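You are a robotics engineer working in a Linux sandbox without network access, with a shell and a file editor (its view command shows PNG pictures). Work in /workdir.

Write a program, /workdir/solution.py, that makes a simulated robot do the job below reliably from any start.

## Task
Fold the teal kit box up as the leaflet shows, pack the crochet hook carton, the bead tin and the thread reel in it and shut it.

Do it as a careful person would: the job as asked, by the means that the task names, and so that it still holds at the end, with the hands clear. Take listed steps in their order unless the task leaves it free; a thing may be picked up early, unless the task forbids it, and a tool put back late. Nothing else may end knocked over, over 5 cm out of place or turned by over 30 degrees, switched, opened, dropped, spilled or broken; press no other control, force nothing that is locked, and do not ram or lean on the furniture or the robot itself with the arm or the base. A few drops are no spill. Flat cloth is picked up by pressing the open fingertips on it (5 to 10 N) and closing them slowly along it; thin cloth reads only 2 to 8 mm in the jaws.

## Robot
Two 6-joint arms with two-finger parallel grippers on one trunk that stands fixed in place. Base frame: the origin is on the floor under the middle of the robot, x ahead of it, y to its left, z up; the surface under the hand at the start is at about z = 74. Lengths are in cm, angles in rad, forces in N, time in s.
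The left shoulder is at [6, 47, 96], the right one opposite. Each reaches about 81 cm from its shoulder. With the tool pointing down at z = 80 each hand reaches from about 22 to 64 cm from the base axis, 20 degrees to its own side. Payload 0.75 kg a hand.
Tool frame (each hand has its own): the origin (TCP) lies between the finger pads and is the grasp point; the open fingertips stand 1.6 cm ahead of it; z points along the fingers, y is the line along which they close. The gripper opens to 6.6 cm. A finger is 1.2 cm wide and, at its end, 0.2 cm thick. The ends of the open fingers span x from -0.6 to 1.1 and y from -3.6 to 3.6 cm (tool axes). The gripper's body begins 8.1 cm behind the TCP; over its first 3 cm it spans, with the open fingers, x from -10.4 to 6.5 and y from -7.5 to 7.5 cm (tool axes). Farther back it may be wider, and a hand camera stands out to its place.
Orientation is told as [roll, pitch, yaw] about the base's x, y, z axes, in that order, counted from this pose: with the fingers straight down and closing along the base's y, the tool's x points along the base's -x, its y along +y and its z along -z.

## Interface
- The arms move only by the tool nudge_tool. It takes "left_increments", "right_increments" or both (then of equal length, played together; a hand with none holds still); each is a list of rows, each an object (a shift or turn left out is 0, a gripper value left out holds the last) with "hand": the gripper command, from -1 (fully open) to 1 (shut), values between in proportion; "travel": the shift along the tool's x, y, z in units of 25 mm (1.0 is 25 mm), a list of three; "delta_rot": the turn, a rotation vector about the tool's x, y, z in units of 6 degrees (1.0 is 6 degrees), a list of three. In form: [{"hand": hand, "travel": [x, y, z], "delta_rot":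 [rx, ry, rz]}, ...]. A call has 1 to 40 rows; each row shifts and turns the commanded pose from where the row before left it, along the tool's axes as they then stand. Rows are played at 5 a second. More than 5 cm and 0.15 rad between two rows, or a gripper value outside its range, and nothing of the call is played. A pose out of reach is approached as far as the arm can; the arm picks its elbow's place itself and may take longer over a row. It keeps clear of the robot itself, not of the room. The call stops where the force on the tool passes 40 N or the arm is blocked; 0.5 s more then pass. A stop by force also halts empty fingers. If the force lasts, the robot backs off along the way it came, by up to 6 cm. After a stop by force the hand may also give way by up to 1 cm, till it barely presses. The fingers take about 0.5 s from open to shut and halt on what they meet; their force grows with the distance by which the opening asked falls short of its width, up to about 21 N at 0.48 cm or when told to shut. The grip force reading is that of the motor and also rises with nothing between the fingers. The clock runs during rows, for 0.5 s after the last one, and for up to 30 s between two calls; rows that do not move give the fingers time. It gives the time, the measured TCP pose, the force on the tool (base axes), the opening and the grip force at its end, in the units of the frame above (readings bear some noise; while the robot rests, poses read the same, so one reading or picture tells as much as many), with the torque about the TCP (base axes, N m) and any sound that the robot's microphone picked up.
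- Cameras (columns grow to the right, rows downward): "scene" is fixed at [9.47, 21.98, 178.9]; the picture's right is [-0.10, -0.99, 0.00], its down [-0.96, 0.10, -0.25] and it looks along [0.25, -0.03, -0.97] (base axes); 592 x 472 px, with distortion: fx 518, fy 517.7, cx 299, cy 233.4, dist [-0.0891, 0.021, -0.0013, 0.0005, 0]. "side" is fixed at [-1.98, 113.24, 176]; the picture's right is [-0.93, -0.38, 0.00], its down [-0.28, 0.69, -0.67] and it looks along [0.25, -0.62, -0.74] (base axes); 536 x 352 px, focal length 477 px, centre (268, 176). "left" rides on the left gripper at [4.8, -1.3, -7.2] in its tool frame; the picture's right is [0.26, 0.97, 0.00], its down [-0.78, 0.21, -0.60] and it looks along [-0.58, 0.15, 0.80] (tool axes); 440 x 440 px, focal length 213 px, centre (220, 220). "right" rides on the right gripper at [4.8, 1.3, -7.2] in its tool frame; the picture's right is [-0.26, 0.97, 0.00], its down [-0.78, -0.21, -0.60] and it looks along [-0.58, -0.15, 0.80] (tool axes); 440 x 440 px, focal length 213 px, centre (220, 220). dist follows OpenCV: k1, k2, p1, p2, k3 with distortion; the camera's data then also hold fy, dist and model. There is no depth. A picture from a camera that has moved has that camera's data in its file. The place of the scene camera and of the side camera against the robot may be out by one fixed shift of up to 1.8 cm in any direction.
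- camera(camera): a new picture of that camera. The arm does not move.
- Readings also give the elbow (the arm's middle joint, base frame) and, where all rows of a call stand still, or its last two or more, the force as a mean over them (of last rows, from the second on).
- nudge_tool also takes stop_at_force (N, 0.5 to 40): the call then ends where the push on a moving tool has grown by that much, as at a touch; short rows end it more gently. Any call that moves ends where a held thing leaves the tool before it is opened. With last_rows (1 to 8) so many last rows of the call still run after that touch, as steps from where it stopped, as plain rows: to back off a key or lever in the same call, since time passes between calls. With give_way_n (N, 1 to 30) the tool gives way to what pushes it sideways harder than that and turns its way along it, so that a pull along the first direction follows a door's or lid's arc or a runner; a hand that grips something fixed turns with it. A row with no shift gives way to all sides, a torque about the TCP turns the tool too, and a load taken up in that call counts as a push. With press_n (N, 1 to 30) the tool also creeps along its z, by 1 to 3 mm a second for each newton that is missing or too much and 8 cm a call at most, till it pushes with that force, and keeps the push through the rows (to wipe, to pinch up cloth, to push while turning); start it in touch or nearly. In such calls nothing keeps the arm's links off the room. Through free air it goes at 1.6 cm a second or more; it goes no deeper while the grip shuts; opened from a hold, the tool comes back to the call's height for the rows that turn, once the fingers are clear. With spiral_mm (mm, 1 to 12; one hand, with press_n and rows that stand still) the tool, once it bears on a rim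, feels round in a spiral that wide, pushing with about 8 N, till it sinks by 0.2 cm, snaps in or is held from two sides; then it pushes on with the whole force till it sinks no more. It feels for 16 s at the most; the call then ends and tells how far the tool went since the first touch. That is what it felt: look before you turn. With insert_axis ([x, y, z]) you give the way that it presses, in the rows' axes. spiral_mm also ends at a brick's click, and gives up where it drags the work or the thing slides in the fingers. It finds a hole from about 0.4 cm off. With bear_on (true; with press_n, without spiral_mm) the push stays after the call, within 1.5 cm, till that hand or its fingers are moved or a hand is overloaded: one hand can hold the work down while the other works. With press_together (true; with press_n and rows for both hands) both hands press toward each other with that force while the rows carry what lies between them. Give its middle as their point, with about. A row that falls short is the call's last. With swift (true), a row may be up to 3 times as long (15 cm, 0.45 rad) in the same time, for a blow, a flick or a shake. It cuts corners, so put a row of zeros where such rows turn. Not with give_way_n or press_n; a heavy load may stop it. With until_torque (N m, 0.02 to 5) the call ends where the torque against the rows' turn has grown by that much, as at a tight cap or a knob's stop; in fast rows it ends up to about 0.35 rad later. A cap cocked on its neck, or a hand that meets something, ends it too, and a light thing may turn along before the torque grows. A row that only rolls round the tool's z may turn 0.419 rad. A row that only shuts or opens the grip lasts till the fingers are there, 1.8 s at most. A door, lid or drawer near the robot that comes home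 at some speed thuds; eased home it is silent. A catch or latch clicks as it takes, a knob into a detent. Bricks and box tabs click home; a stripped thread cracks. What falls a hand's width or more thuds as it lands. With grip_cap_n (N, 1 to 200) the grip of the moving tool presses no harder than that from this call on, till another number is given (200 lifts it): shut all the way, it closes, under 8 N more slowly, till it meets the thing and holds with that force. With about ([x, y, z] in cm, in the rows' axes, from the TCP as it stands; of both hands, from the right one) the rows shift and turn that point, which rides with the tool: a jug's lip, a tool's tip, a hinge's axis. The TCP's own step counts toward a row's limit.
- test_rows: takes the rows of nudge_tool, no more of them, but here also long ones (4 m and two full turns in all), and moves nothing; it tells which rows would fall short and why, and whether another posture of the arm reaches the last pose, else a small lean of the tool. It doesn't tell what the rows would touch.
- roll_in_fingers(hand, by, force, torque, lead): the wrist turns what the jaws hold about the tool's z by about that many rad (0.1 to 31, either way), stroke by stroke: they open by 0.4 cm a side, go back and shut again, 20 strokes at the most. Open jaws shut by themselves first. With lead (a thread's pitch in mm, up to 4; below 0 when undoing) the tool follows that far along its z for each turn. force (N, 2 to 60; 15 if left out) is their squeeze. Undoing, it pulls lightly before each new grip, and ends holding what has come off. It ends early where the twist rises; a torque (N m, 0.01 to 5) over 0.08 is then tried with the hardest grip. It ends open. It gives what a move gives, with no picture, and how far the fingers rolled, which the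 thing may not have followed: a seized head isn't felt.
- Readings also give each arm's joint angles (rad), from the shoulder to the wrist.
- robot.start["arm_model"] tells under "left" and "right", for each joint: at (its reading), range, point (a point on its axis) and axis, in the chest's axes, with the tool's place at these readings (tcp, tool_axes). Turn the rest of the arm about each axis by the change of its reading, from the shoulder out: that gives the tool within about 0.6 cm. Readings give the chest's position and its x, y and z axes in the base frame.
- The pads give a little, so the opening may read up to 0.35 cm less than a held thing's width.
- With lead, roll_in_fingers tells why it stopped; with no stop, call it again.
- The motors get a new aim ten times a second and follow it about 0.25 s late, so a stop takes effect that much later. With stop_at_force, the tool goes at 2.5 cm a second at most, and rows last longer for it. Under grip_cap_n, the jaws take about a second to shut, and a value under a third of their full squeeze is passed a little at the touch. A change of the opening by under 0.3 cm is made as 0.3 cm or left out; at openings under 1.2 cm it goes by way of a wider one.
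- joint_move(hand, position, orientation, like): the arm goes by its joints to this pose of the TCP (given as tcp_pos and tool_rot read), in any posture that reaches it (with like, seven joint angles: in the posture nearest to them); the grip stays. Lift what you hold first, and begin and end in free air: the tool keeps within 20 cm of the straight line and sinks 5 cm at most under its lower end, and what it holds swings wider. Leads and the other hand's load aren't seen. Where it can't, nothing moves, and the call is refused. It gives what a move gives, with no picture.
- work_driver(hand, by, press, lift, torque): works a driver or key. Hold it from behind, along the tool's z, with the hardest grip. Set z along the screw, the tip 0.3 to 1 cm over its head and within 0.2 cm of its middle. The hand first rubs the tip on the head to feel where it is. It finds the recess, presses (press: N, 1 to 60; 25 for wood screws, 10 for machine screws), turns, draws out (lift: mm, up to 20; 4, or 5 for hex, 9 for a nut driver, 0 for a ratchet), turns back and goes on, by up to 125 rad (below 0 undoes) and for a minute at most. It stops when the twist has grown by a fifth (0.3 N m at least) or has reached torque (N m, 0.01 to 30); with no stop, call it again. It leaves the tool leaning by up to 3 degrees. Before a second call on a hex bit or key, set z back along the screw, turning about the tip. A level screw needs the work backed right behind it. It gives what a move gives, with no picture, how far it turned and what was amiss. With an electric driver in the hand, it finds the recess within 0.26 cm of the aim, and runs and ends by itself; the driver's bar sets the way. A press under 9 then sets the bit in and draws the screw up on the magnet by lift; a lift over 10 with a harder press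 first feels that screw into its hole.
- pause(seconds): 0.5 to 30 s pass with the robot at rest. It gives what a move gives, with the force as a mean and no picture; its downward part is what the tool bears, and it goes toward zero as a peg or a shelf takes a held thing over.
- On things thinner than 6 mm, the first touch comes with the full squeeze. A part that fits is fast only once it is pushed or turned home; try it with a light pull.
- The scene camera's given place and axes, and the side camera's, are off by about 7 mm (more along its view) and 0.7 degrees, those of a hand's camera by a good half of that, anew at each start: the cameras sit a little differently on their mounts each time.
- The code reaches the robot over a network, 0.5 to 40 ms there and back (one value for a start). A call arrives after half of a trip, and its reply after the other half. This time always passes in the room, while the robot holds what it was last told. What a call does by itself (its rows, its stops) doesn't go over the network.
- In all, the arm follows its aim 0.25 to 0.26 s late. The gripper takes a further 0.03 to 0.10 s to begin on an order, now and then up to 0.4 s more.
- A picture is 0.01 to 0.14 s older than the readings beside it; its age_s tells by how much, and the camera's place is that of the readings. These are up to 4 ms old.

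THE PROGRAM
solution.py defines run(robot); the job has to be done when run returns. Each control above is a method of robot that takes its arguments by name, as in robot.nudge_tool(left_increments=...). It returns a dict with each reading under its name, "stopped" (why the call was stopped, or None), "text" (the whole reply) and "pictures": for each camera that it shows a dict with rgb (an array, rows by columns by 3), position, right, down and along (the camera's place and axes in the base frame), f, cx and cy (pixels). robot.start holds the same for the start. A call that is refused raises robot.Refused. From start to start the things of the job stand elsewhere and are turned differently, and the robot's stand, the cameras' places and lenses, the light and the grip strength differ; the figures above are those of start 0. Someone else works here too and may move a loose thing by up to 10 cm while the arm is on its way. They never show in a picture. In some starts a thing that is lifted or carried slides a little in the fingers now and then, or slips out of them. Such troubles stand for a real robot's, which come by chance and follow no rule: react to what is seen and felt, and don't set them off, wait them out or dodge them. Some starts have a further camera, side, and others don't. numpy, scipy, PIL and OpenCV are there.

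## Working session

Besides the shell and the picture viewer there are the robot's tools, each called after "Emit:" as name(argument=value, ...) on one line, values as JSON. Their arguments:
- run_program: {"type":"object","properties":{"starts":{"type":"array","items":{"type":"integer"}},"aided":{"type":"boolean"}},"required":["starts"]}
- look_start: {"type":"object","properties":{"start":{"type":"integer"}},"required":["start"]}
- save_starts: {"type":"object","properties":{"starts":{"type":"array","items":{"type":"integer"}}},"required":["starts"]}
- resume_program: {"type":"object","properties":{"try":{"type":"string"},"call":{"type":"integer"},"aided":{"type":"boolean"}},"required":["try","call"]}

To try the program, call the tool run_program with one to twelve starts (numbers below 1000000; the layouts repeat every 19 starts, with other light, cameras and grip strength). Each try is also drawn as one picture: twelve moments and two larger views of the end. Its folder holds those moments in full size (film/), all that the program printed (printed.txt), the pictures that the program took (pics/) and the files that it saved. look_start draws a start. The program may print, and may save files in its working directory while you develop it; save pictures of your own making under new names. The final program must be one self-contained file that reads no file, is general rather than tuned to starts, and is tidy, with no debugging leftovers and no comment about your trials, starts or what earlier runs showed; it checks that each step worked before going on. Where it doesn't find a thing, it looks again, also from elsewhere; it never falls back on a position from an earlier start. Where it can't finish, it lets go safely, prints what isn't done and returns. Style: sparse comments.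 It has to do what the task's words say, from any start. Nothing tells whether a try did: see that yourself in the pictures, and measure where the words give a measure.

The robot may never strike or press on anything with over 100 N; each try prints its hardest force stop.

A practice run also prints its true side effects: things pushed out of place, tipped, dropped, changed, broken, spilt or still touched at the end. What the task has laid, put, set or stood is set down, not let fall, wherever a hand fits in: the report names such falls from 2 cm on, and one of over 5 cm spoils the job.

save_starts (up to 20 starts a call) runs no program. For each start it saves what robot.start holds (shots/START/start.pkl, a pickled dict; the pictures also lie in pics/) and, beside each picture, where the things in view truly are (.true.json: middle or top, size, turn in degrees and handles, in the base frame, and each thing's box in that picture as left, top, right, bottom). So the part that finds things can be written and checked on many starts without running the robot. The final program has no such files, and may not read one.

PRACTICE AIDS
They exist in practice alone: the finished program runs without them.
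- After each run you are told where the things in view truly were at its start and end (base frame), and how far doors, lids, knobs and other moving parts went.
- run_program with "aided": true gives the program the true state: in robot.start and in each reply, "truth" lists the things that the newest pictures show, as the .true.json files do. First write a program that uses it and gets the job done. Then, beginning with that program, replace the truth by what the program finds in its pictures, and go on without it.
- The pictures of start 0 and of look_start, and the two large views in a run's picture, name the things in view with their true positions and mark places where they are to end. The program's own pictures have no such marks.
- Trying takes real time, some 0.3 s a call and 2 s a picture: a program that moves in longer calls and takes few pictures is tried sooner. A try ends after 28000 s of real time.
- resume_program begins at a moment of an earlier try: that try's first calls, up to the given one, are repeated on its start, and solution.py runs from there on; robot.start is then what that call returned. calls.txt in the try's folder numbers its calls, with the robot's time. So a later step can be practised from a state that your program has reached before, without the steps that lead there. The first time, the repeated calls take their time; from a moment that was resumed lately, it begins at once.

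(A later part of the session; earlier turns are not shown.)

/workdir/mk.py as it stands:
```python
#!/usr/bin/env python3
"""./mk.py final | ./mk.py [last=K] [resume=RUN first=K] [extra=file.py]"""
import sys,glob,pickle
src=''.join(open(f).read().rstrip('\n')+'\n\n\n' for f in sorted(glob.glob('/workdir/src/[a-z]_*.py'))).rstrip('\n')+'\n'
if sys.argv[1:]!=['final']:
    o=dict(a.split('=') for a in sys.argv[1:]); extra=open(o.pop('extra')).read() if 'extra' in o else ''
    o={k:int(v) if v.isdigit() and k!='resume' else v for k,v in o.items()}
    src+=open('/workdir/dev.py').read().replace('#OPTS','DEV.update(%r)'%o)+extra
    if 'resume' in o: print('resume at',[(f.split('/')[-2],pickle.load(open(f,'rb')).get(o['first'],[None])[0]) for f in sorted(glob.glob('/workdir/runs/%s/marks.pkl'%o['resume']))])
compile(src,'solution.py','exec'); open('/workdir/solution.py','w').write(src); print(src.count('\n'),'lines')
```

```bash
cd /workdir && sed -n 225,354p src/f_bench.py | cut -c1-170
```

```text
                if self.note_things(self.hands.picture(hand), [name], misfit):
                    if np.linalg.norm(self.things[name].xy - before) < 4:
                        return
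                    break
            else:
                self.find_things([name])
        raise Setback(f'the {name} cannot be seen from close by')

    def others(self, name):
        return [(other, spot) for other, spot in self.things.items() if other != name]

    def grip(self, hand, name, there):
        return grips(hand, name, self.things[name], there, Relief(self.box, self.others(name)))

    def box_has_moved(self):
        seen = deepcopy(self.box)
        seen.search(self.hands.picture('scene'), range(-20, 21, 4))
        return np.linalg.norm(seen.point(0, 0) - self.box.point(0, 0)) > 3

    def carry(self, hand, name, there, in_box=False):
        """Takes a thing where it is seen to be and sets it down at a spot."""
        hands, width = self.hands, KINDS[name].width
        self.set_down.discard(name)
        hands.stow('left' if hand == 'right' else 'right')
        self.look_closely(hand, name)
        here = self.things[name]
        score, taking, setting = self.grip(hand, name, there)
        if score < -5:
            raise Setback(f'the {hand} hand cannot take the {name}')
        over = 7.6 if self.box['near side'] > 20 and (in_box or here.xy[1] > self.box['y'] - 15) else 3.5
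        grasp = tip_at(vec(*here.xy, TABLE + .55), taking, min(OPEN, width + 2))
        hands.travel(hand, shifted(grasp, 3 * UP))
        hands.move(hand, grasp, step=1)
        hands.move(hand, grasp._replace(gap=0), cap=12)
        grasp, gripped = grasp._replace(gap=None), hands.gap(hand)
        put = tip_at(vec(*there.xy, hands.tip(hand)[2] + CARD * in_box - .1), setting)
        lifted, above, load = shifted(grasp, over * UP), shifted(put, over * UP), underside(name, here, grasp)

        def held():
            return hands.gap(hand) > gripped - .6 and any(abs(gripped - across + .1) < .45 for across in (width, THICKNESS))

        def bring():
            if not hands.move(hand, lifted, *swing_load(hand, lifted, above, load, over), turn=7, tries=1):
                return False
            if not held() or in_box and self.box_has_moved():
                return False
            low = shifted(put, 2.5 * UP)
            return hands.move(hand, low, low, tries=1) and hands.pose(hand).p[2] < low.p[2] + 1.5

        arrived = held() and bring()
        if arrived and held():
            hands.trim(hand)
            hands.move(hand, put, step=.8)
            self.things[name] = there
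        elif held():
            high = raised(hand, hands.aim[hand], over + 2)
            hands.move(hand, high, *swing_load(hand, high, lifted, load, over), grasp, step=1.5)
        delivered = arrived and held()
        end = hands.aim[hand]._replace(gap=min(OPEN, max(hands.gap(hand), width) + 1))
        hands.move(hand, end, cap=200)
        hands.move(hand, shifted(end, max(0, TABLE + 9 - end.p[2]) * UP), step=1.5)
        if not delivered:
            raise Setback(f'the {name} was not brought to its place')
        self.set_down.add(name)

    def free_spot(self, name, areas, others, cost, berth=2.5):
        """The cheapest spot on the table that is clear of the areas and a berth from the other things, or None."""
        plan, radius = Plan(), KINDS[name].width / 2
        distances, options = plan.distances(areas), []
        for xy in Plan((34, -28), (59, 0), 1).xy.reshape(-1, 2):
            for heading in (0, 90) if name == 'carton' else (0,):
                points = spine(name, Spot(xy, heading))
                if (points - radius > (31, -31.1)).all() and (points[:, 0] < np.where(points[:, 1] < -14, 58.5, 52)).all():
                    clear = distances[tuple(plan.cells(points).T)].min() - radius
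                    apart = min([room(points, *other) - radius for other in others], default=9)
                    if clear > .5 and apart > berth:
                        options.append((cost(xy) + 30 * max(1.5 - clear, 3.5 - apart, 0), Spot(xy, heading)))
        return min(options, key=lambda option: option[0])[1] if options else None

    def spot_at_hand(self, name, areas, others, berth=2.5):
        def cost(xy):
            return np.linalg.norm(xy - self.things[name].xy) + 5 * max(self.reach('right', xy) - 57, 0)

        return self.free_spot(name, areas, others, cost, berth)

    def clear_way(self, goal):
        """Sets aside what lies where the box is to slide, where the hands are to work, or too far for the right hand."""
        box, plan = self.box, Plan()
        poses = glide(box, goal)
        areas = footprints(box, poses) + WORKING_ROOM
        if box['near side'] < 10:
            areas += footprints(box, [(centre, poses[0][1]) for centre, _ in poses])
        distances, wanted = plan.distances(areas), {}

        def claims(name):
            return [(other, spot) for other, spot in wanted.items() if other != name and spot]

        def in_way(name, farthest, slack=0.0):
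            points = spine(name, self.things[name])
            space = min([distances[tuple(plan.cells(points).T)].min() - .3] + [room(points, *claim) - 3 for claim in claims(name)])
            return space + slack < KINDS[name].width / 2 or self.reach('right', self.things[name].xy) > farthest

        def set_aside(name, farthest, berth):
            others = self.others(name) + claims(name)
            if self.reach('right', self.things[name].xy) > 66.5:
                spot = self.free_spot(name, footprints(box, poses[:1]), others,
                                      lambda xy: max(self.reach(hand, xy) for hand in SHOULDER), berth)
                if spot:
                    self.carry('left', name, spot)
            spot = in_way(name, farthest) and self.spot_at_hand(name, areas, others, berth)
            if spot:
                self.carry('right', name, spot)
                wanted.pop(name, None)
            return spot

        self.find_things()
        for name in ('carton', 'tin', 'reel') * 4:
            if not set_aside(name, 61, 2.5) and not wanted and in_way(name, 66.5):
                wanted[name] = self.spot_at_hand(name, areas, [])
        wanted.clear()
        for name in KINDS:
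            set_aside(name, 66.5, 1)
        if any(in_way(name, 66.5, 1.2) for name in KINDS):
            raise Setback('there is no room to set the things aside')

    @staticmethod
    def reach(hand, xy):
        return np.linalg.norm(xy - SHOULDER[hand][:2])
```

```bash
cd /workdir && cat src/h_job.py | cut -c1-170
```

```text
# ---------------------------------------------------------------- the job

PACKED = {'carton': (0, 3.5), 'tin': (-3.8, -2), 'reel': (3.8, -2.2)}


class Job(Folder):
    def make_room(self):
        self.clear_way(FOLDING_PLACE)

    def fold_sides(self):
        box = self.box
        if max(box['near side'], box['far side']) < 10 and (box['x'] > 42.5 or self.crease('near side').pitch > 10):
            self.watch()
            self.drag_blank(FOLDING_PLACE + (2, 0))
        for name in sorted(('near side', 'far side'), reverse=box.point(-8.6, 1)[0] > 30):
            self.fold_flap(name, 86, FOLDING_PLACE)

    def crease_inner_wall(self):
        self.fold_flap('inner', 20.5, FOLDING_PLACE)

    def make_room_in_front(self):
        self.clear_way(PACKING_PLACE)

    def fold_wings(self):
        self.slide_box(PACKING_PLACE, 1)
        self.fold_flap('far wing', 89.5, PACKING_PLACE, 1.4)
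        # farther out, so that the press on the near wing falls on the table and the hand clears the robot
        place = PACKING_PLACE + (2.6, 0)
        self.slide_box(place, 1)
        self.fold_flap('near wing', 89.5, place, 1.4)

    def fold_lid_flap(self):
        # no farther than need be: its spring holds the lid shut
        self.fold_flap('flap', 72, PACKING_PLACE, 2.6)

    def place_of(self, name):
        return Spot(self.box.point(*PACKED[name])[:2], self.box['yaw'])

    def is_packed(self, name):
        """Whether a thing was set down in its place, clear of where the flap and the wings come down."""
        spot, place = self.things[name], self.place_of(name)
        off = np.abs((spot.xy - place.xy) @ about(UP, place.heading)[:2, :2])
        if name not in self.set_down:
            return False
        if name == 'carton':
            return (off < (.7, 1.3)).all() and abs(sin(spot.heading - place.heading)) < .18
        return (off < 1.2).all()

    def put_in(self, name):
        if self.reach('right', self.things[name].xy) > 61 and self.grip('right', name, self.place_of(name))[0] < -1.5:
            spot = self.spot_at_hand(name, WORKING_ROOM[1:2], self.others(name))
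            if spot:
                self.carry('right', name, spot)
        self.carry('right', name, self.place_of(name), in_box=True)

    def pack(self):
        failed = []
        for _ in range(8):
            self.hands.stow('left')
            self.box.jostle(.5, 1.5)
            self.inspect('right', 0, 0)
            if np.linalg.norm(self.box.point(0, 0)[:2] - PACKING_PLACE) > 4 or abs(self.box['yaw']) > 12:
                self.slide_box(PACKING_PLACE, 2)
                continue
            unseen = set(PACKED) - self.note_things(self.hands.picture('right'), PACKED, .2)
            if all(map(self.is_packed, PACKED)):
                for name in unseen:
                    self.look_closely('right', name)
            loose = [name for name in PACKED if not self.is_packed(name)]
            if not loose:
                return
            name = min(loose, key=lambda name: failed.count(name) // 2)
            try:
                self.put_in(name)
            except Setback:
                failed.append(name)
                self.let_go()
        raise Setback('the things are not all in the box')

    STEPS = (('find the blank', Bench.calibrate), ('make room', make_room), ('fold the sides', fold_sides),
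             ('crease the inner wall', crease_inner_wall), ('make room in front', make_room_in_front),
             ('fold the front ears', Folder.fold_front_ears), ('lock the front wall', Folder.fold_front),
             ('fold the back ears', Folder.fold_back_ears), ('fold the wings', fold_wings), ('fold the flap', fold_lid_flap),
             ('raise the back wall', Folder.crease_back), ('pack the things', pack), ('shut the lid', Folder.shut))

    def let_go(self):
        """Opens both hands where they are and lifts them clear."""
        hands = self.hands
        hands.pressing.clear()
        for hand in SHOULDER:
            try:
                here = hands.pose(hand)._replace(gap=min(OPEN, hands.gap(hand) + 1.5))
                hands.move(hand, here, here, raised(hand, here, 10), cap=200)
            except (Setback, hands.robot.Refused):
                hands.resync(hand)

    def attempt(self, step):
        for tries_left in range(4, -1, -1):
            try:
                return step(self)
            except (Setback, self.hands.robot.Refused) as trouble:
                if not tries_left:
                    raise Failure(trouble)
                self.let_go()

    def work(self):
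        for n, (_, step) in enumerate(self.STEPS):
            try:
                self.attempt(step)
            except Failure as trouble:
                print(f'Stopped, as {trouble}. Not done: {", ".join(name for name, _ in self.STEPS[n:])}.')
                self.let_go()
                break
        try:
            self.stow_both()
        except (Setback, self.hands.robot.Refused) as trouble:
            print(f'The hands are not stowed: {trouble}.')


def run(robot):
    Job(robot).work()
```

```bash
cd /workdir && sed -i 's/self.box.point(0, 0)) > 3$/self.box.point(0, 0)) > 2/' src/f_bench.py && sed -n 239,242p src/f_bench.py && ./mk.py final | tail -3 && wc -l solution.py && python3 -m py_compile solution.py && grep -n "truth\|open(\|pickle\|sabot\|x_push\|trace" solution.py | head; python3 -m pyflakes solution.py 2>&1 | head -5; cp solution.py old/solution_075.py; cp -r src old/src_075
```

```text
    def box_has_moved(self):
        seen = deepcopy(self.box)
        seen.search(self.hands.picture('scene'), range(-20, 21, 4))
        return np.linalg.norm(seen.point(0, 0) - self.box.point(0, 0)) > 2
1870 lines
1870 solution.py
429:        blur = min(4 * np.sqrt(np.trace(self.prior[6 * n:, 6 * n:][:2, :2])) * picture.K[0, 0] / self.pivots[n][2]
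python3.13: No module named pyflakes
```

Emit:
run_program(starts=[121,122,123,124,125,126,127,128,129,130,131,132])

```text
start 121: the program ran to its end; ended at 1002 s after 585 calls; force stops 1, the hardest at 40 N; side effects: none; picture: runs/075_start121/film.png
truly, at the start (base frame, cm): teal kit box middle [45.0, 18.6, 74.1], turned 3.0 degrees; crochet hook carton middle [50.2, -17.2, 74.8], turned 13.0 degrees; teal kit box inside top [45.0, 18.7, 74.2], turned 3.0 degrees; bead tin middle [37.2, -10.7, 74.9], turned -88.0 degrees; thread reel middle [50.9, -6.4, 74.9], turned -121.0 degrees; teal kit box left side middle [33.7, 17.9, 74.1], turned to -0.0 degrees (shut 90.0, open 0.0); teal kit box left front ear middle [34.4, 6.7, 74.1], turned to -0.0 degrees (shut 90.0, open 0.0); teal kit box front wall middle [45.6, 7.4, 74.1], turned to -0.0 degrees (shut 90.0, open 0.0); teal kit box left back ear middle [33.0, 29.0, 74.1], turned to 0.0 degrees (shut 90.0, open 0.0); teal kit box wall top middle [45.8, 4.5, 74.1], turned to -0.0 degrees (shut 90.0, open 0.0); teal kit box inner wall middle [46.0, 1.6, 74.1], turned to -0.0 degrees (shut 90.0, open 0.0); teal kit box back wall middle [44.3, 29.7, 74.1], turned to -0.0 degrees (shut 90.0, open 0.0); teal kit box right side middle [56.3, 19.2, 74.1], turned to -0.0 degrees (shut 90.0, open 0.0); teal kit box right front ear middle [56.9, 8.1, 74.1], turned to -0.0 degrees (shut 90.0, open 0.0); teal kit box left lid wing middle [33.2, 40.2, 74.1], turned to 0.0 degrees (shut 90.0, open 0.0); teal kit box right back ear middle [55.5, 30.3, 74.1], turned to 0.0 degrees (shut 90.0, open 0.0)
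truly, at the end (base frame, cm): teal kit box middle [39.2, -1.1, 74.1], turned -1.0 degrees; crochet hook carton middle [39.1, 2.1, 75.0], turned -1.0 degrees; teal kit box inside top [39.2, -1.0, 74.2], turned -1.0 degrees; bead tin middle [35.4, -3.5, 75.1], turned -111.0 degrees; thread reel middle [43.3, -3.7, 75.1], turned -133.0 degrees; teal kit box wall top middle [39.1, -9.4, 79.5], turned to 95.2 degrees (shut 90.0, open 0.0); teal kit box left front ear middle [33.4, -9.3, 76.8], turned to 89.6 degrees (shut 90.0, open 0.0); small bead cup middle [54.0, -68.5, 75.3], turned -90.0 degrees; teal kit box front wall middle [39.1, -9.6, 76.8], turned to 89.5 degrees (shut 90.0, open 0.0); teal kit box inner wall middle [39.1, -9.1, 76.8], turned to 84.0 degrees (shut 90.0, open 0.0); teal kit box lid flap middle [39.1, -8.8, 76.7], turned to 86.1 degrees (shut 90.0, open 0.0); teal kit box left back ear middle [33.6, 7.2, 76.8], turned to 89.5 degrees (shut 90.0, open 0.0); teal kit box right front ear middle [44.7, -9.5, 76.7], turned to 89.6 degrees (shut 90.0, open 0.0); teal kit box back wall middle [39.3, 7.4, 76.8], turned to 87.9 degrees (shut 90.0, open 0.0)
truly, parts that move: teal kit box left side turns from 90 (shut) to 0 (open) degrees: -0 at the start, -0 to 148.9 on the way, 89.8 at the end; teal kit box left front ear turns from 90 (shut) to 0 (open) degrees: -0 at the start, -24.1 to 161.7 on the way, 89.6 at the end; teal kit box front wall turns from 90 (shut) to 0 (open) degrees: -0 at the start, -0.2 to 90.6 on the way, 89.5 at the end; teal kit box left back ear turns from 90 (shut) to 0 (open) degrees: 0 at the start, -24 to 92.2 on the way, 89.5 at the end; teal kit box wall top turns from 90 (shut) to 0 (open) degrees: -0 at the start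, -0.4 to 96.2 on the way, 95.2 at the end; teal kit box inner wall turns from 90 (shut) to 0 (open) degrees: -0 at the start, -0.1 to 129.2 on the way, 84 at the end; teal kit box back wall turns from 90 (shut) to 0 (open) degrees: -0 at the start, -9.6 to 90.5 on the way, 87.9 at the end; teal kit box right side turns from 90 (shut) to 0 (open) degrees: -0 at the start, -0 to 157.7 on the way, 91.2 at the end

start 122: the program ran to its end; ended at 1004 s after 591 calls; force stops 6, the hardest at 46 N; side effects: none; picture: runs/075_start122/film.png
truly, at the start (base frame, cm): teal kit box middle [44.6, 20.3, 74.1], turned 4.0 degrees; crochet hook carton middle [44.6, -14.8, 74.8], turned -8.0 degrees; teal kit box inside top [44.6, 20.4, 74.2], turned 4.0 degrees; bead tin middle [28.6, -8.7, 74.9], turned -98.0 degrees; thread reel middle [32.6, -1.0, 74.9], turned -67.0 degrees; teal kit box left side middle [33.3, 19.5, 74.1], turned to -0.0 degrees (shut 90.0, open 0.0); teal kit box left back ear middle [32.5, 30.5, 74.1], turned to 0.0 degrees (shut 90.0, open 0.0); teal kit box back wall middle [43.7, 31.5, 74.1], turned to -0.0 degrees (shut 90.0, open 0.0); teal kit box left front ear middle [34.2, 8.3, 74.1], turned to -0.0 degrees (shut 90.0, open 0.0); teal kit box front wall middle [45.5, 9.2, 74.1], turned to -0.0 degrees (shut 90.0, open 0.0); teal kit box left lid wing middle [32.5, 41.8, 74.1], turned to 0.0 degrees (shut 90.0, open 0.0); teal kit box wall top middle [45.7, 6.3, 74.1], turned to -0.0 degrees (shut 90.0, open 0.0); teal kit box lid middle [42.9, 42.2, 74.1], turned to 0.0 degrees (shut 90.0, open 0.0); teal kit box right side middle [55.9, 21.2, 74.1], turned to -0.0 degrees (shut 90.0, open 0.0); teal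 kit box right back ear middle [55.0, 32.3, 74.1], turned to 0.0 degrees (shut 90.0, open 0.0); teal kit box inner wall middle [45.9, 3.4, 74.1], turned to -0.0 degrees (shut 90.0, open 0.0)
truly, at the end (base frame, cm): teal kit box middle [38.8, -0.5, 74.1], turned 0.0 degrees; crochet hook carton middle [38.4, 2.7, 75.0], turned 0.0 degrees; teal kit box inside top [38.8, -0.4, 74.2], turned 0.0 degrees; bead tin middle [35.1, -2.9, 75.1], turned -144.0 degrees; thread reel middle [42.5, -2.7, 75.1], turned -67.0 degrees; small bead cup middle [44.0, -68.5, 75.3], turned -90.0 degrees; teal kit box wall top middle [38.7, -8.8, 79.5], turned to 95.1 degrees (shut 90.0, open 0.0); teal kit box left front ear middle [33.1, -8.7, 76.8], turned to 89.6 degrees (shut 90.0, open 0.0); cone seat middle [40.0, -78.0, 75.1], turned -90.0 degrees; teal kit box left back ear middle [33.1, 7.8, 76.8], turned to 89.5 degrees (shut 90.0, open 0.0); teal kit box front wall middle [38.7, -9.0, 76.8], turned to 89.5 degrees (shut 90.0, open 0.0); teal kit box back wall middle [38.8, 8.1, 76.8], turned to 87.8 degrees (shut 90.0, open 0.0); teal kit box inner wall middle [38.7, -8.5, 76.8], turned to 84.1 degrees (shut 90.0, open 0.0); teal kit box lid flap middle [38.8, -8.1, 76.9], turned to 86.7 degrees (shut 90.0, open 0.0); teal kit box right front ear middle [44.4, -8.8, 76.8], turned to 89.6 degrees (shut 90.0, open 0.0)
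truly, parts that move: teal kit box left side turns from 90 (shut) to 0 (open) degrees: -0 at the start, -0 to 150.5 on the way, 89.8 at the end; teal kit box left back ear turns from 90 (shut) to 0 (open) degrees: 0 at the start, -28.4 to 90.4 on the way, 89.5 at the end; teal kit box back wall turns from 90 (shut) to 0 (open) degrees: -0 at the start, -11 to 90.5 on the way, 87.8 at the end; teal kit box left front ear turns from 90 (shut) to 0 (open) degrees: -0 at the start, -28.5 to 161.4 on the way, 89.6 at the end; teal kit box front wall turns from 90 (shut) to 0 (open) degrees: -0 at the start, -0.2 to 90.6 on the way, 89.5 at the end; teal kit box left lid wing turns from 90 (shut) to 0 (open) degrees: 0 at the start, 0 to 157.8 on the way, 92.8 at the end; teal kit box wall top turns from 90 (shut) to 0 (open) degrees: -0 at the start, -0.4 to 96.7 on the way, 95.1 at the end; teal kit box lid turns from 90 (shut) to 0 (open) degrees: 0 at the start, -0.2 to 94.4 on the way, 93.2 at the end

start 123: the program ran to its end; ended at 1020 s after 583 calls; force stops 1, the hardest at 40 N; side effects: none; picture: runs/075_start123/film.png
truly, at the start (base frame, cm): teal kit box middle [43.1, 23.8, 74.1], turned 25.0 degrees; crochet hook carton middle [39.1, -11.4, 74.8], turned -7.0 degrees; teal kit box inside top [43.1, 23.9, 74.2], turned 25.0 degrees; bead tin middle [39.0, -1.9, 74.9], turned -103.0 degrees; thread reel middle [53.9, -0.1, 74.9], turned -122.0 degrees; teal kit box right back ear middle [48.7, 38.6, 74.1], turned to 0.0 degrees (shut 90.0, open 0.0); teal kit box left front ear middle [37.6, 8.9, 74.1], turned to -0.0 degrees (shut 90.0, open 0.0); teal kit box back wall middle [38.5, 33.9, 74.1], turned to -0.0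 degrees (shut 90.0, open 0.0); teal kit box right lid wing middle [43.2, 48.4, 74.1], turned to 0.0 degrees (shut 90.0, open 0.0); teal kit box lid middle [33.9, 43.7, 74.1], turned to 0.0 degrees (shut 90.0, open 0.0); teal kit box right side middle [53.4, 28.5, 74.1], turned to -0.0 degrees (shut 90.0, open 0.0); teal kit box left side middle [32.9, 19.0, 74.1], turned to -0.0 degrees (shut 90.0, open 0.0); teal kit box left back ear middle [28.3, 29.1, 74.1], turned to 0.0 degrees (shut 90.0, open 0.0); teal kit box inner wall middle [50.3, 8.3, 74.1], turned to -0.0 degrees (shut 90.0, open 0.0); teal kit box left lid wing middle [24.3, 39.7, 74.1], turned to 0.0 degrees (shut 90.0, open 0.0); teal kit box wall top middle [49.1, 11.0, 74.1], turned to -0.0 degrees (shut 90.0, open 0.0)
truly, at the end (base frame, cm): teal kit box middle [39.7, -0.2, 74.1], turned 0.0 degrees; crochet hook carton middle [39.7, 3.2, 75.0], turned 0.0 degrees; teal kit box inside top [39.7, -0.1, 74.2], turned 0.0 degrees; bead tin middle [35.9, -2.4, 75.1], turned -127.0 degrees; thread reel middle [43.5, -2.5, 75.1], turned -169.0 degrees; small bead cup middle [49.0, -63.5, 75.3], turned -90.0 degrees; teal kit box wall top middle [39.7, -8.5, 79.5], turned to 95.1 degrees (shut 90.0, open 0.0); teal kit box left front ear middle [34.0, -8.5, 76.8], turned to 89.6 degrees (shut 90.0, open 0.0); teal kit box left back ear middle [34.0, 8.0, 76.8], turned to 89.5 degrees (shut 90.0, open 0.0); teal kit box front wall middle [39.7, -8.7, 76.8], turned to 89.5 degrees (shut 90.0, open 0.0); teal kit box back wall middle [39.7, 8.3, 76.8], turned to 87.9 degrees (shut 90.0, open 0.0); teal kit box inner wall middle [39.7, -8.2, 76.8], turned to 84.1 degrees (shut 90.0, open 0.0); teal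 kit box lid flap middle [39.7, -7.8, 76.7], turned to 86.0 degrees (shut 90.0, open 0.0); teal kit box right front ear middle [45.4, -8.5, 76.8], turned to 89.6 degrees (shut 90.0, open 0.0)
truly, parts that move: teal kit box right back ear turns from 90 (shut) to 0 (open) degrees: 0 at the start, -27.7 to 91.5 on the way, 89.5 at the end; teal kit box left front ear turns from 90 (shut) to 0 (open) degrees: -0 at the start, -43.9 to 158.8 on the way, 89.6 at the end; teal kit box back wall turns from 90 (shut) to 0 (open) degrees: -0 at the start, -19.1 to 90.5 on the way, 87.9 at the end; teal kit box right lid wing turns from 90 (shut) to 0 (open) degrees: 0 at the start, 0 to 161 on the way, 92.7 at the end; teal kit box lid turns from 90 (shut) to 0 (open) degrees: 0 at the start, -0.2 to 94.3 on the way, 93.9 at the end; teal kit box right side turns from 90 (shut) to 0 (open) degrees: -0 at the start, -0 to 150.3 on the way, 89.8 at the end; teal kit box left side turns from 90 (shut) to 0 (open) degrees: -0 at the start, -0 to 153.7 on the way, 89.8 at the end; teal kit box left back ear turns from 90 (shut) to 0 (open) degrees: 0 at the start, -43.9 to 90.2 on the way, 89.5 at the end

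start 124: the program ran to its end; ended at 1099 s after 661 calls; force stops 2, the hardest at 40 N; side effects: none; picture: runs/075_start124/film.png
truly, at the start (base frame, cm): teal kit box middle [47.3, 21.6, 74.1], turned 9.0 degrees; crochet hook carton middle [46.5, -18.3, 74.8], turned -16.0 degrees; teal kit box inside top [47.3, 21.7, 74.2], turned 9.0 degrees; bead tin middle [31.2, -8.3, 74.9], turned -99.0 degrees; thread reel middle [49.9, -4.6, 74.9], turned -127.0 degrees; teal kit box left front ear middle [37.9, 8.8, 74.1], turned to -0.0 degrees (shut 90.0, open 0.0); teal kit box left side middle [36.1, 19.8, 74.1], turned to -0.0 degrees (shut 90.0, open 0.0); teal kit box front wall middle [49.1, 10.6, 74.1], turned to -0.0 degrees (shut 90.0, open 0.0); teal kit box left back ear middle [34.4, 30.8, 74.1], turned to 0.0 degrees (shut 90.0, open 0.0); teal kit box wall top middle [49.5, 7.7, 74.1], turned to -0.0 degrees (shut 90.0, open 0.0); teal kit box inner wall middle [50.0, 4.8, 74.1], turned to -0.0 degrees (shut 90.0, open 0.0); teal kit box back wall middle [45.5, 32.6, 74.1], turned to -0.0 degrees (shut 90.0, open 0.0); teal kit box right front ear middle [60.2, 12.4, 74.1], turned to -0.0 degrees (shut 90.0, open 0.0); teal kit box right side middle [58.5, 23.4, 74.1], turned to -0.0 degrees (shut 90.0, open 0.0); teal kit box left lid wing middle [33.5, 42.0, 74.1], turned to 0.0 degrees (shut 90.0, open 0.0); teal kit box right back ear middle [56.7, 34.3, 74.1], turned to 0.0 degrees (shut 90.0, open 0.0)
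truly, at the end (base frame, cm): teal kit box middle [39.0, -0.4, 74.1], turned 1.0 degrees; crochet hook carton middle [38.8, 2.6, 75.0], turned 2.0 degrees; teal kit box inside top [39.0, -0.3, 74.2], turned 1.0 degrees; bead tin middle [35.4, -2.7, 75.1], turned -143.0 degrees; thread reel middle [42.8, -2.6, 75.1], turned -108.0 degrees; small bead cup middle [44.0, -68.5, 75.3], turned -90.0 degrees; teal kit box wall top middle [39.2, -8.7, 79.5], turned to 95.2 degrees (shut 90.0, open 0.0); teal kit box left front ear middle [33.5, -8.8, 76.8], turned to 89.6 degrees (shut 90.0, open 0.0); cone seat middle [40.0, -78.0, 75.1], turned -90.0 degrees; lime thread cone middle [49.0, -77.0, 79.9], turned -90.0 degrees; teal kit box left back ear middle [33.1, 7.7, 76.8], turned to 89.6 degrees (shut 90.0, open 0.0); teal kit box front wall middle [39.2, -8.9, 76.8], turned to 89.5 degrees (shut 90.0, open 0.0); teal kit box back wall middle [38.8, 8.1, 76.8], turned to 87.9 degrees (shut 90.0, open 0.0); teal kit box inner wall middle [39.2, -8.4, 76.8], turned to 84.0 degrees (shut 90.0, open 0.0); teal kit box lid flap middle [39.2, -8.1, 76.8], turned to 86.4 degrees (shut 90.0, open 0.0); teal kit box right front ear middle [44.9, -8.5, 76.8], turned to 89.6 degrees (shut 90.0, open 0.0)
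truly, parts that move: teal kit box left front ear turns from 90 (shut) to 0 (open) degrees: -0 at the start, -44.9 to 158.6 on the way, 89.6 at the end; teal kit box left side turns from 90 (shut) to 0 (open) degrees: -0 at the start, -0 to 153.4 on the way, 89.8 at the end; teal kit box front wall turns from 90 (shut) to 0 (open) degrees: -0 at the start, -0.2 to 90.6 on the way, 89.5 at the end; teal kit box left back ear turns from 90 (shut) to 0 (open) degrees: 0 at the start, -44.8 to 94 on the way, 89.6 at the end; teal kit box wall top turns from 90 (shut) to 0 (open) degrees: -0 at the start, -0.1 to 96.3 on the way, 95.2 at the end; teal kit box inner wall turns from 90 (shut) to 0 (open) degrees: -0 at the start, -0.8 to 131.7 on the way, 84 at the end; teal kit box back wall turns from 90 (shut) to 0 (open) degrees: -0 at the start, -14.4 to 90.5 on the way, 87.9 at the end; teal kit box right front ear turns from 90 (shut) to 0 (open) degrees: -0 at the start, -32.9 to 159.9 on the way, 89.6 at the end

start 125: the program ran to its end; ended at 1082 s after 648 calls; force stops 1, the hardest at 40 N; side effects: none; picture: runs/075_start125/film.png
truly, at the start (base frame, cm): teal kit box middle [47.6, 15.3, 74.1], turned 19.0 degrees; crochet hook carton middle [45.4, -16.0, 74.8], turned -11.0 degrees; teal kit box inside top [47.5, 15.4, 74.2], turned 19.0 degrees; bead tin middle [24.9, -7.3, 74.9], turned -88.0 degrees; thread reel middle [39.7, -7.4, 74.9], turned -57.0 degrees; teal kit box left side middle [36.9, 11.6, 74.1], turned to -0.0 degrees (shut 90.0, open 0.0); teal kit box left back ear middle [33.3, 22.1, 74.1], turned to 0.0 degrees (shut 90.0, open 0.0); teal kit box left front ear middle [40.6, 1.1, 74.1], turned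 to -0.0 degrees (shut 90.0, open 0.0); teal kit box back wall middle [43.9, 25.9, 74.1], turned to -0.0 degrees (shut 90.0, open 0.0); teal kit box inner wall middle [53.2, -0.7, 74.1], turned to -0.0 degrees (shut 90.0, open 0.0); teal kit box wall top middle [52.2, 2.0, 74.1], turned to -0.0 degrees (shut 90.0, open 0.0); teal kit box front wall middle [51.2, 4.8, 74.1], turned to -0.0 degrees (shut 90.0, open 0.0); teal kit box left lid wing middle [30.4, 33.0, 74.1], turned to 0.0 degrees (shut 90.0, open 0.0); teal kit box lid middle [40.4, 36.1, 74.1], turned to 0.0 degrees (shut 90.0, open 0.0); teal kit box right side middle [58.3, 19.0, 74.1], turned to -0.0 degrees (shut 90.0, open 0.0); teal kit box right back ear middle [54.6, 29.5, 74.1], turned to 0.0 degrees (shut 90.0, open 0.0)
truly, at the end (base frame, cm): teal kit box middle [39.2, -0.6, 74.1], turned -1.0 degrees; crochet hook carton middle [38.8, 2.3, 75.0], turned -1.0 degrees; teal kit box inside top [39.2, -0.5, 74.2], turned -1.0 degrees; bead tin middle [35.2, -3.0, 75.1], turned -92.0 degrees; thread reel middle [42.8, -3.3, 75.1], turned -103.0 degrees; small bead cup middle [44.0, -68.5, 75.3], turned -90.0 degrees; cone seat middle [40.0, -78.0, 75.1], turned -90.0 degrees; lime thread cone middle [49.0, -77.0, 79.9], turned -90.0 degrees; teal kit box wall top middle [39.0, -8.9, 79.5], turned to 94.8 degrees (shut 90.0, open 0.0); teal kit box left front ear middle [33.3, -8.8, 76.8], turned to 89.6 degrees (shut 90.0, open 0.0); teal kit box left back ear middle [33.6, 7.7, 76.8], turned to 89.5 degrees (shut 90.0, open 0.0); teal kit box front wall middle [39.0, -9.1, 76.8], turned to 89.5 degrees (shut 90.0, open 0.0); teal kit box back wall middle [39.3, 7.9, 76.8], turned to 87.9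 degrees (shut 90.0, open 0.0); teal kit box inner wall middle [39.0, -8.6, 76.8], turned to 84.4 degrees (shut 90.0, open 0.0); teal kit box lid flap middle [39.0, -8.3, 76.6], turned to 85.8 degrees (shut 90.0, open 0.0); teal kit box right front ear middle [44.6, -9.0, 76.7], turned to 89.6 degrees (shut 90.0, open 0.0)
truly, parts that move: teal kit box left side turns from 90 (shut) to 0 (open) degrees: -0 at the start, -0 to 153.3 on the way, 89.9 at the end; teal kit box left back ear turns from 90 (shut) to 0 (open) degrees: 0 at the start, -41.5 to 91.3 on the way, 89.5 at the end; teal kit box left front ear turns from 90 (shut) to 0 (open) degrees: -0 at the start, -41.6 to 157.1 on the way, 89.6 at the end; teal kit box back wall turns from 90 (shut) to 0 (open) degrees: -0 at the start, -13.4 to 90.5 on the way, 87.9 at the end; teal kit box inner wall turns from 90 (shut) to 0 (open) degrees: -0 at the start, -0.1 to 141.3 on the way, 84.4 at the end; teal kit box wall top turns from 90 (shut) to 0 (open) degrees: -0 at the start, -0.1 to 96.3 on the way, 94.8 at the end; teal kit box front wall turns from 90 (shut) to 0 (open) degrees: -0 at the start, -0.2 to 90.6 on the way, 89.5 at the end; teal kit box left lid wing turns from 90 (shut) to 0 (open) degrees: 0 at the start, 0 to 154.8 on the way, 89.8 at the end

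start 126: the program ran to its end; ended at 1084 s after 647 calls; force stops 7, the hardest at 45 N; side effects: none; picture: runs/075_start126/film.png
truly, at the start (base frame, cm): teal kit box middle [40.7, 21.7, 74.1], turned -30.0 degrees; crochet hook carton middle [37.8, -15.2, 74.8], turned 5.0 degrees; teal kit box inside top [40.8, 21.9, 74.2], turned -30.0 degrees; bead tin middle [33.2, -7.0, 74.9], turned -76.0 degrees; thread reel middle [40.3, -6.9, 74.9], turned -70.0 degrees; teal kit box left side middle [30.9, 27.3, 74.1], turned to -0.0 degrees (shut 90.0, open 0.0); teal kit box inner wall middle [32.4, 6.9, 74.1], turned to -0.0 degrees (shut 90.0, open 0.0); teal kit box front wall middle [35.2, 12.0, 74.1], turned to -0.0 degrees (shut 90.0, open 0.0); teal kit box left front ear middle [25.4, 17.6, 74.1], turned to -0.0 degrees (shut 90.0, open 0.0); teal kit box wall top middle [33.8, 9.5, 74.1], turned to -0.0 degrees (shut 90.0, open 0.0); teal kit box back wall middle [46.2, 31.5, 74.1], turned to -0.0 degrees (shut 90.0, open 0.0); teal kit box left back ear middle [36.4, 37.0, 74.1], turned to 0.0 degrees (shut 90.0, open 0.0); teal kit box right side middle [50.6, 16.2, 74.1], turned to -0.0 degrees (shut 90.0, open 0.0); teal kit box right front ear middle [45.1, 6.5, 74.1], turned to -0.0 degrees (shut 90.0, open 0.0); teal kit box right back ear middle [56.0, 25.9, 74.1], turned to 0.0 degrees (shut 90.0, open 0.0); teal kit box lid middle [51.6, 40.9, 74.1], turned to 0.0 degrees (shut 90.0, open 0.0)
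truly, at the end (base frame, cm): teal kit box middle [39.0, -0.4, 74.1], turned -1.0 degrees; crochet hook carton middle [38.8, 2.6, 75.0], turned 0.0 degrees; teal kit box inside top [39.0, -0.3, 74.2], turned -1.0 degrees; bead tin middle [35.4, -2.5, 75.1], turned -76.0 degrees; thread reel middle [42.8, -2.8, 75.1], turned -48.0 degrees; teal kit box wall top middle [38.9, -8.7, 79.5], turned to 95.1 degrees (shut 90.0, open 0.0); teal kit box left front ear middle [33.2, -8.6, 76.8], turned to 89.6 degrees (shut 90.0, open 0.0); teal kit box front wall middle [38.9, -8.9, 76.8], turned to 89.5 degrees (shut 90.0, open 0.0); teal kit box inner wall middle [38.9, -8.4, 76.8], turned to 84.1 degrees (shut 90.0, open 0.0); teal kit box left back ear middle [33.3, 7.9, 76.8], turned to 89.5 degrees (shut 90.0, open 0.0); teal kit box lid flap middle [38.9, -8.0, 76.7], turned to 85.8 degrees (shut 90.0, open 0.0); cone seat middle [45.0, -78.0, 75.1], turned -90.0 degrees; teal kit box back wall middle [39.0, 8.2, 76.8], turned to 87.9 degrees (shut 90.0, open 0.0); teal kit box right front ear middle [44.6, -8.7, 76.8], turned to 89.6 degrees (shut 90.0, open 0.0); lime thread cone middle [54.0, -77.0, 79.9], turned -90.0 degrees
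truly, parts that move: teal kit box left side turns from 90 (shut) to 0 (open) degrees: -0 at the start, -0 to 153.1 on the way, 89.8 at the end; teal kit box inner wall turns from 90 (shut) to 0 (open) degrees: -0 at the start, -0.1 to 138.1 on the way, 84.1 at the end; teal kit box front wall turns from 90 (shut) to 0 (open) degrees: -0 at the start, -0.2 to 90.6 on the way, 89.5 at the end; teal kit box left front ear turns from 90 (shut) to 0 (open) degrees: -0 at the start, -41.1 to 160.1 on the way, 89.6 at the end; teal kit box wall top turns from 90 (shut) to 0 (open) degrees: -0 at the start, -0.7 to 96.2 on the way, 95.1 at the end; teal kit box back wall turns from 90 (shut) to 0 (open) degrees: -0 at the start, -14 to 90.5 on the way, 87.9 at the end; teal kit box left back ear turns from 90 (shut) to 0 (open) degrees: 0 at the start, -41 to 90.3 on the way, 89.5 at the end; teal kit box right side turns from 90 (shut) to 0 (open) degrees: -0 at the start, -0 to 159.5 on the way, 89.8 at the end

start 127: the program ran to its end; ended at 1028 s after 600 calls; force stops 6, the hardest at 43 N; side effects: none; picture: runs/075_start127/film.png
truly, at the start (base frame, cm): teal kit box middle [36.1, 18.3, 74.1], turned -15.0 degrees; crochet hook carton middle [41.5, -16.4, 74.8], turned 21.0 degrees; teal kit box inside top [36.1, 18.4, 74.2], turned -15.0 degrees; bead tin middle [32.0, -7.1, 74.9], turned -87.0 degrees; thread reel middle [51.9, -3.5, 74.9], turned -118.0 degrees; teal kit box right back ear middle [49.8, 26.2, 74.1], turned to 0.0 degrees (shut 90.0, open 0.0); teal kit box back wall middle [38.9, 29.1, 74.1], turned to 0.0 degrees (shut 90.0, open 0.0); teal kit box right side middle [47.0, 15.5, 74.1], turned to 0.0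 degrees (shut 90.0, open 0.0); teal kit box right lid wing middle [51.8, 37.3, 74.1], turned to 0.0 degrees (shut 90.0, open 0.0); teal kit box lid middle [41.6, 39.6, 74.1], turned to -0.0 degrees (shut 90.0, open 0.0); kit box leaflet middle [71.0, 24.4, 87.3], turned -72.0 degrees; teal kit box left back ear middle [28.0, 31.9, 74.1], turned to 0.0 degrees (shut 90.0, open 0.0); teal kit box left side middle [25.1, 21.2, 74.1], turned to 0.0 degrees (shut 90.0, open 0.0); teal kit box left lid wing middle [31.7, 42.6, 74.1], turned to 0.0 degrees (shut 90.0, open 0.0); teal kit box inner wall middle [31.7, 1.9, 74.1], turned to -0.0 degrees (shut 90.0, open 0.0); teal kit box right front ear middle [44.1, 4.7, 74.1], turned to 0.0 degrees (shut 90.0, open 0.0)
truly, at the end (base frame, cm): teal kit box middle [38.0, -0.7, 74.1], turned 1.0 degrees; crochet hook carton middle [37.8, 2.4, 75.0], turned 1.0 degrees; teal kit box inside top [38.0, -0.6, 74.2], turned 1.0 degrees; bead tin middle [34.4, -3.0, 75.1], turned -154.0 degrees; thread reel middle [41.8, -3.0, 75.1], turned -113.0 degrees; small bead cup middle [44.0, -68.5, 75.3], turned -90.0 degrees; teal kit box wall top middle [38.1, -9.0, 79.5], turned to 95.0 degrees (shut 90.0, open 0.0); teal kit box left front ear middle [32.4, -9.1, 76.8], turned to 89.6 degrees (shut 90.0, open 0.0); cone seat middle [40.0, -78.0, 75.1], turned -90.0 degrees; teal kit box front wall middle [38.1, -9.2, 76.8], turned to 89.5 degrees (shut 90.0, open 0.0); teal kit box left back ear middle [32.2, 7.4, 76.8], turned to 89.5 degrees (shut 90.0, open 0.0); teal kit box inner wall middle [38.1, -8.7, 76.8], turned to 84.2 degrees (shut 90.0, open 0.0); teal kit box lid flap middle [38.1, -8.4, 76.8], turned to 86.2 degrees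 (shut 90.0, open 0.0); teal kit box back wall middle [37.9, 7.8, 76.8], turned to 87.9 degrees (shut 90.0, open 0.0); teal kit box right front ear middle [43.8, -8.9, 76.8], turned to 89.6 degrees (shut 90.0, open 0.0)
truly, parts that move: teal kit box right back ear turns from 90 (shut) to 0 (open) degrees: 0 at the start, -60.9 to 92.8 on the way, 89.5 at the end; teal kit box back wall turns from 90 (shut) to 0 (open) degrees: 0 at the start, -8.7 to 90.5 on the way, 87.9 at the end; teal kit box right side turns from 90 (shut) to 0 (open) degrees: 0 at the start, 0 to 158.2 on the way, 89.8 at the end; teal kit box right lid wing turns from 90 (shut) to 0 (open) degrees: 0 at the start, 0 to 154.3 on the way, 89.2 at the end; teal kit box lid turns from 90 (shut) to 0 (open) degrees: -0 at the start, -0.3 to 94.4 on the way, 93.7 at the end; teal kit box left back ear turns from 90 (shut) to 0 (open) degrees: 0 at the start, -60 to 94.1 on the way, 89.5 at the end; teal kit box left side turns from 90 (shut) to 0 (open) degrees: 0 at the start, 0 to 157.9 on the way, 89.8 at the end; teal kit box left lid wing turns from 90 (shut) to 0 (open) degrees: 0 at the start, 0 to 159.8 on the way, 93.1 at the end

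start 128: the program ran to its end; ended at 356 s after 112 calls; force stops 0; side effects: none; picture: runs/075_start128/film.png
truly, at the start (base frame, cm): teal kit box middle [34.4, 15.1, 74.1], turned 22.0 degrees; crochet hook carton middle [45.4, -18.4, 74.8], turned 8.0 degrees; teal kit box inside top [34.4, 15.2, 74.2], turned 22.0 degrees; bead tin middle [26.7, -6.0, 74.9], turned -105.0 degrees; thread reel middle [49.6, -8.3, 74.9], turned -97.0 degrees; teal kit box right side middle [45.0, 19.2, 74.1], turned to -0.0 degrees (shut 90.0, open 0.0); teal kit box back wall middle [30.3, 25.5, 74.1], turned to -0.0 degrees (shut 90.0, open 0.0); teal kit box right back ear middle [40.9, 29.5, 74.1], turned to 0.0 degrees (shut 90.0, open 0.0); teal kit box inner wall middle [40.7, -0.8, 74.1], turned to -0.0 degrees (shut 90.0, open 0.0); teal kit box left front ear middle [28.0, 0.6, 74.1], turned to -0.0 degrees (shut 90.0, open 0.0); teal kit box front wall middle [38.5, 4.7, 74.1], turned to -0.0 degrees (shut 90.0, open 0.0); teal kit box left side middle [23.9, 10.9, 74.1], turned to 0.0 degrees (shut 90.0, open 0.0); teal kit box wall top middle [39.6, 1.9, 74.1], turned to -0.0 degrees (shut 90.0, open 0.0); teal kit box right front ear middle [49.0, 8.8, 74.1], turned to -0.0 degrees (shut 90.0, open 0.0); teal kit box left back ear middle [19.9, 21.3, 74.1], turned to 0.0 degrees (shut 90.0, open 0.0); teal kit box lid middle [26.4, 35.5, 74.1], turned to -0.0 degrees (shut 90.0, open 0.0)
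truly, at the end (base frame, cm): teal kit box middle [34.4, 15.1, 74.1], turned 22.0 degrees; crochet hook carton middle [45.4, -18.4, 74.8], turned 8.0 degrees; teal kit box inside top [34.4, 15.2, 74.2], turned 22.0 degrees; bead tin middle [26.7, -6.0, 74.9], turned -105.0 degrees; thread reel middle [49.6, -8.3, 74.9], turned -97.0 degrees; teal kit box right lid wing middle [35.9, 39.7, 74.1], turned to 0.0 degrees (shut 90.0, open 0.0); teal kit box lid flap middle [22.6, 45.2, 74.1], turned to 0.0 degrees (shut 90.0, open 0.0); teal kit box lid middle [26.4, 35.5, 74.1], turned to -0.0 degrees (shut 90.0, open 0.0); teal kit box right back ear middle [40.9, 29.5, 74.1], turned to 0.0 degrees (shut 90.0, open 0.0); teal kit box left lid wing middle [16.6, 32.0, 74.1], turned to 0.0 degrees (shut 90.0, open 0.0); teal kit box back wall middle [30.3, 25.5, 74.1], turned to -0.0 degrees (shut 90.0, open 0.0); small bead cup middle [44.0, -68.5, 75.3], turned -90.0 degrees; teal kit box left back ear middle [19.9, 21.3, 74.1], turned to 0.0 degrees (shut 90.0, open 0.0); teal kit box right side middle [45.0, 19.2, 74.1], turned to -0.0 degrees (shut 90.0, open 0.0); cone seat middle [40.0, -78.0, 75.1], turned -90.0 degrees; lime thread cone middle [49.0, -77.0, 79.9], turned -90.0 degrees
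truly, parts that move: teal kit box right side turns from 90 (shut) to 0 (open) degrees: -0 at the start, -0 to -0 on the way, -0 at the end; teal kit box back wall turns from 90 (shut) to 0 (open) degrees: -0 at the start, -0 to -0 on the way, -0 at the end; teal kit box right back ear turns from 90 (shut) to 0 (open) degrees: 0 at the start, 0 to 0 on the way, 0 at the end; teal kit box inner wall turns from 90 (shut) to 0 (open) degrees: -0 at the start, -0 to -0 on the way, -0 at the end; teal kit box left front ear turns from 90 (shut) to 0 (open) degrees: -0 at the start, -0 to -0 on the way, -0 at the end; teal kit box front wall turns from 90 (shut) to 0 (open) degrees: -0 at the start, -0 to -0 on the way, -0 at the end; teal kit box left side turns from 90 (shut) to 0 (open) degrees: 0 at the start, 0 to 0 on the way, 0 at the end; teal kit box wall top turns from 90 (shut) to 0 (open) degrees: -0 at the start, -0 to -0 on the way, -0 at the end
Stopped, as the views of the blank do not agree. Not done: find the blank, make room, fold the sides, crease the inner wall, make room in front, fold the front ears, lock the front wall, fold the back ears, fold the wings, fold the flap, raise the back wall, pack the things, shut the lid.

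start 129: the program ran to its end; ended at 1094 s after 644 calls; force stops 2, the hardest at 40 N; side effects: none; picture: runs/075_start129/film.png
truly, at the start (base frame, cm): teal kit box middle [43.2, 16.1, 74.1], turned 18.0 degrees; crochet hook carton middle [42.6, -19.0, 74.8], turned 20.0 degrees; teal kit box inside top [43.2, 16.2, 74.2], turned 18.0 degrees; bead tin middle [29.5, 0.0, 74.9], turned -104.0 degrees; thread reel middle [38.5, -8.2, 74.9], turned -57.0 degrees; teal kit box back wall middle [39.7, 26.7, 74.1], turned to -0.0 degrees (shut 90.0, open 0.0); teal kit box left back ear middle [29.0, 23.1, 74.1], turned to 0.0 degrees (shut 90.0, open 0.0); teal kit box left side middle [32.5, 12.5, 74.1], turned to -0.0 degrees (shut 90.0, open 0.0); teal kit box left front ear middle [36.0, 1.9, 74.1], turned to -0.0 degrees (shut 90.0, open 0.0); teal kit box lid middle [36.3, 36.9, 74.1], turned to 0.0 degrees (shut 90.0, open 0.0); teal kit box left lid wing middle [26.3, 34.0, 74.1], turned to 0.0 degrees (shut 90.0, open 0.0); teal kit box right back ear middle [50.4, 30.2, 74.1], turned to 0.0 degrees (shut 90.0, open 0.0); teal kit box right side middle [53.9, 19.6, 74.1], turned to -0.0 degrees (shut 90.0, open 0.0); teal kit box inner wall middle [48.5, -0.1, 74.1], turned to -0.0 degrees (shut 90.0, open 0.0); teal kit box front wall middle [46.7, 5.5, 74.1], turned to -0.0 degrees (shut 90.0, open 0.0); teal kit box wall top middle [47.6, 2.7, 74.1], turned to -0.0 degrees (shut 90.0, open 0.0)
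truly, at the end (base frame, cm): teal kit box middle [39.1, -0.5, 74.1], turned 0.0 degrees; crochet hook carton middle [38.9, 2.6, 75.0], turned 0.0 degrees; teal kit box inside top [39.1, -0.3, 74.2], turned 0.0 degrees; bead tin middle [35.5, -2.7, 75.1], turned -149.0 degrees; thread reel middle [42.9, -2.8, 75.1], turned -106.0 degrees; small bead cup middle [49.0, -68.5, 75.3], turned -90.0 degrees; teal kit box wall top middle [39.0, -8.7, 79.5], turned to 94.9 degrees (shut 90.0, open 0.0); teal kit box left front ear middle [33.4, -8.7, 76.8], turned to 89.6 degrees (shut 90.0, open 0.0); teal kit box left back ear middle [33.4, 7.8, 76.8], turned to 89.5 degrees (shut 90.0, open 0.0); teal kit box front wall middle [39.0, -9.0, 76.8], turned to 89.5 degrees (shut 90.0, open 0.0); teal kit box inner wall middle [39.1, -8.4, 76.8], turned to 84.3 degrees (shut 90.0, open 0.0); teal kit box back wall middle [39.1, 8.1, 76.8], turned to 87.9 degrees (shut 90.0, open 0.0); cone seat middle [45.0, -78.0, 75.1], turned -90.0 degrees; teal kit box lid flap middle [39.1, -8.1, 76.6], turned to 85.8 degrees (shut 90.0, open 0.0); teal kit box right front ear middle [44.7, -8.7, 76.8], turned to 89.6 degrees (shut 90.0, open 0.0); lime thread cone middle [54.0, -77.0, 79.9], turned -90.0 degrees
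truly, parts that move: teal kit box back wall turns from 90 (shut) to 0 (open) degrees: -0 at the start, -10.2 to 90.5 on the way, 87.9 at the end; teal kit box left back ear turns from 90 (shut) to 0 (open) degrees: 0 at the start, -60.2 to 93.4 on the way, 89.5 at the end; teal kit box left side turns from 90 (shut) to 0 (open) degrees: -0 at the start, -0 to 157.9 on the way, 89.7 at the end; teal kit box left front ear turns from 90 (shut) to 0 (open) degrees: -0 at the start, -60.2 to 159 on the way, 89.6 at the end; teal kit box lid turns from 90 (shut) to 0 (open) degrees: 0 at the start, -0.2 to 94.4 on the way, 94.1 at the end; teal kit box left lid wing turns from 90 (shut) to 0 (open) degrees: 0 at the start, 0 to 156.4 on the way, 90.2 at the end; teal kit box right back ear turns from 90 (shut) to 0 (open) degrees: 0 at the start, -51.7 to 91.6 on the way, 89.5 at the end; teal kit box right side turns from 90 (shut) to 0 (open) degrees: -0 at the start, -0 to 155.8 on the way, 89.8 at the end

start 130: the program ran to its end; ended at 1190 s after 699 calls; force stops 1, the hardest at 40 N; side effects: none; picture: runs/075_start130/film.png
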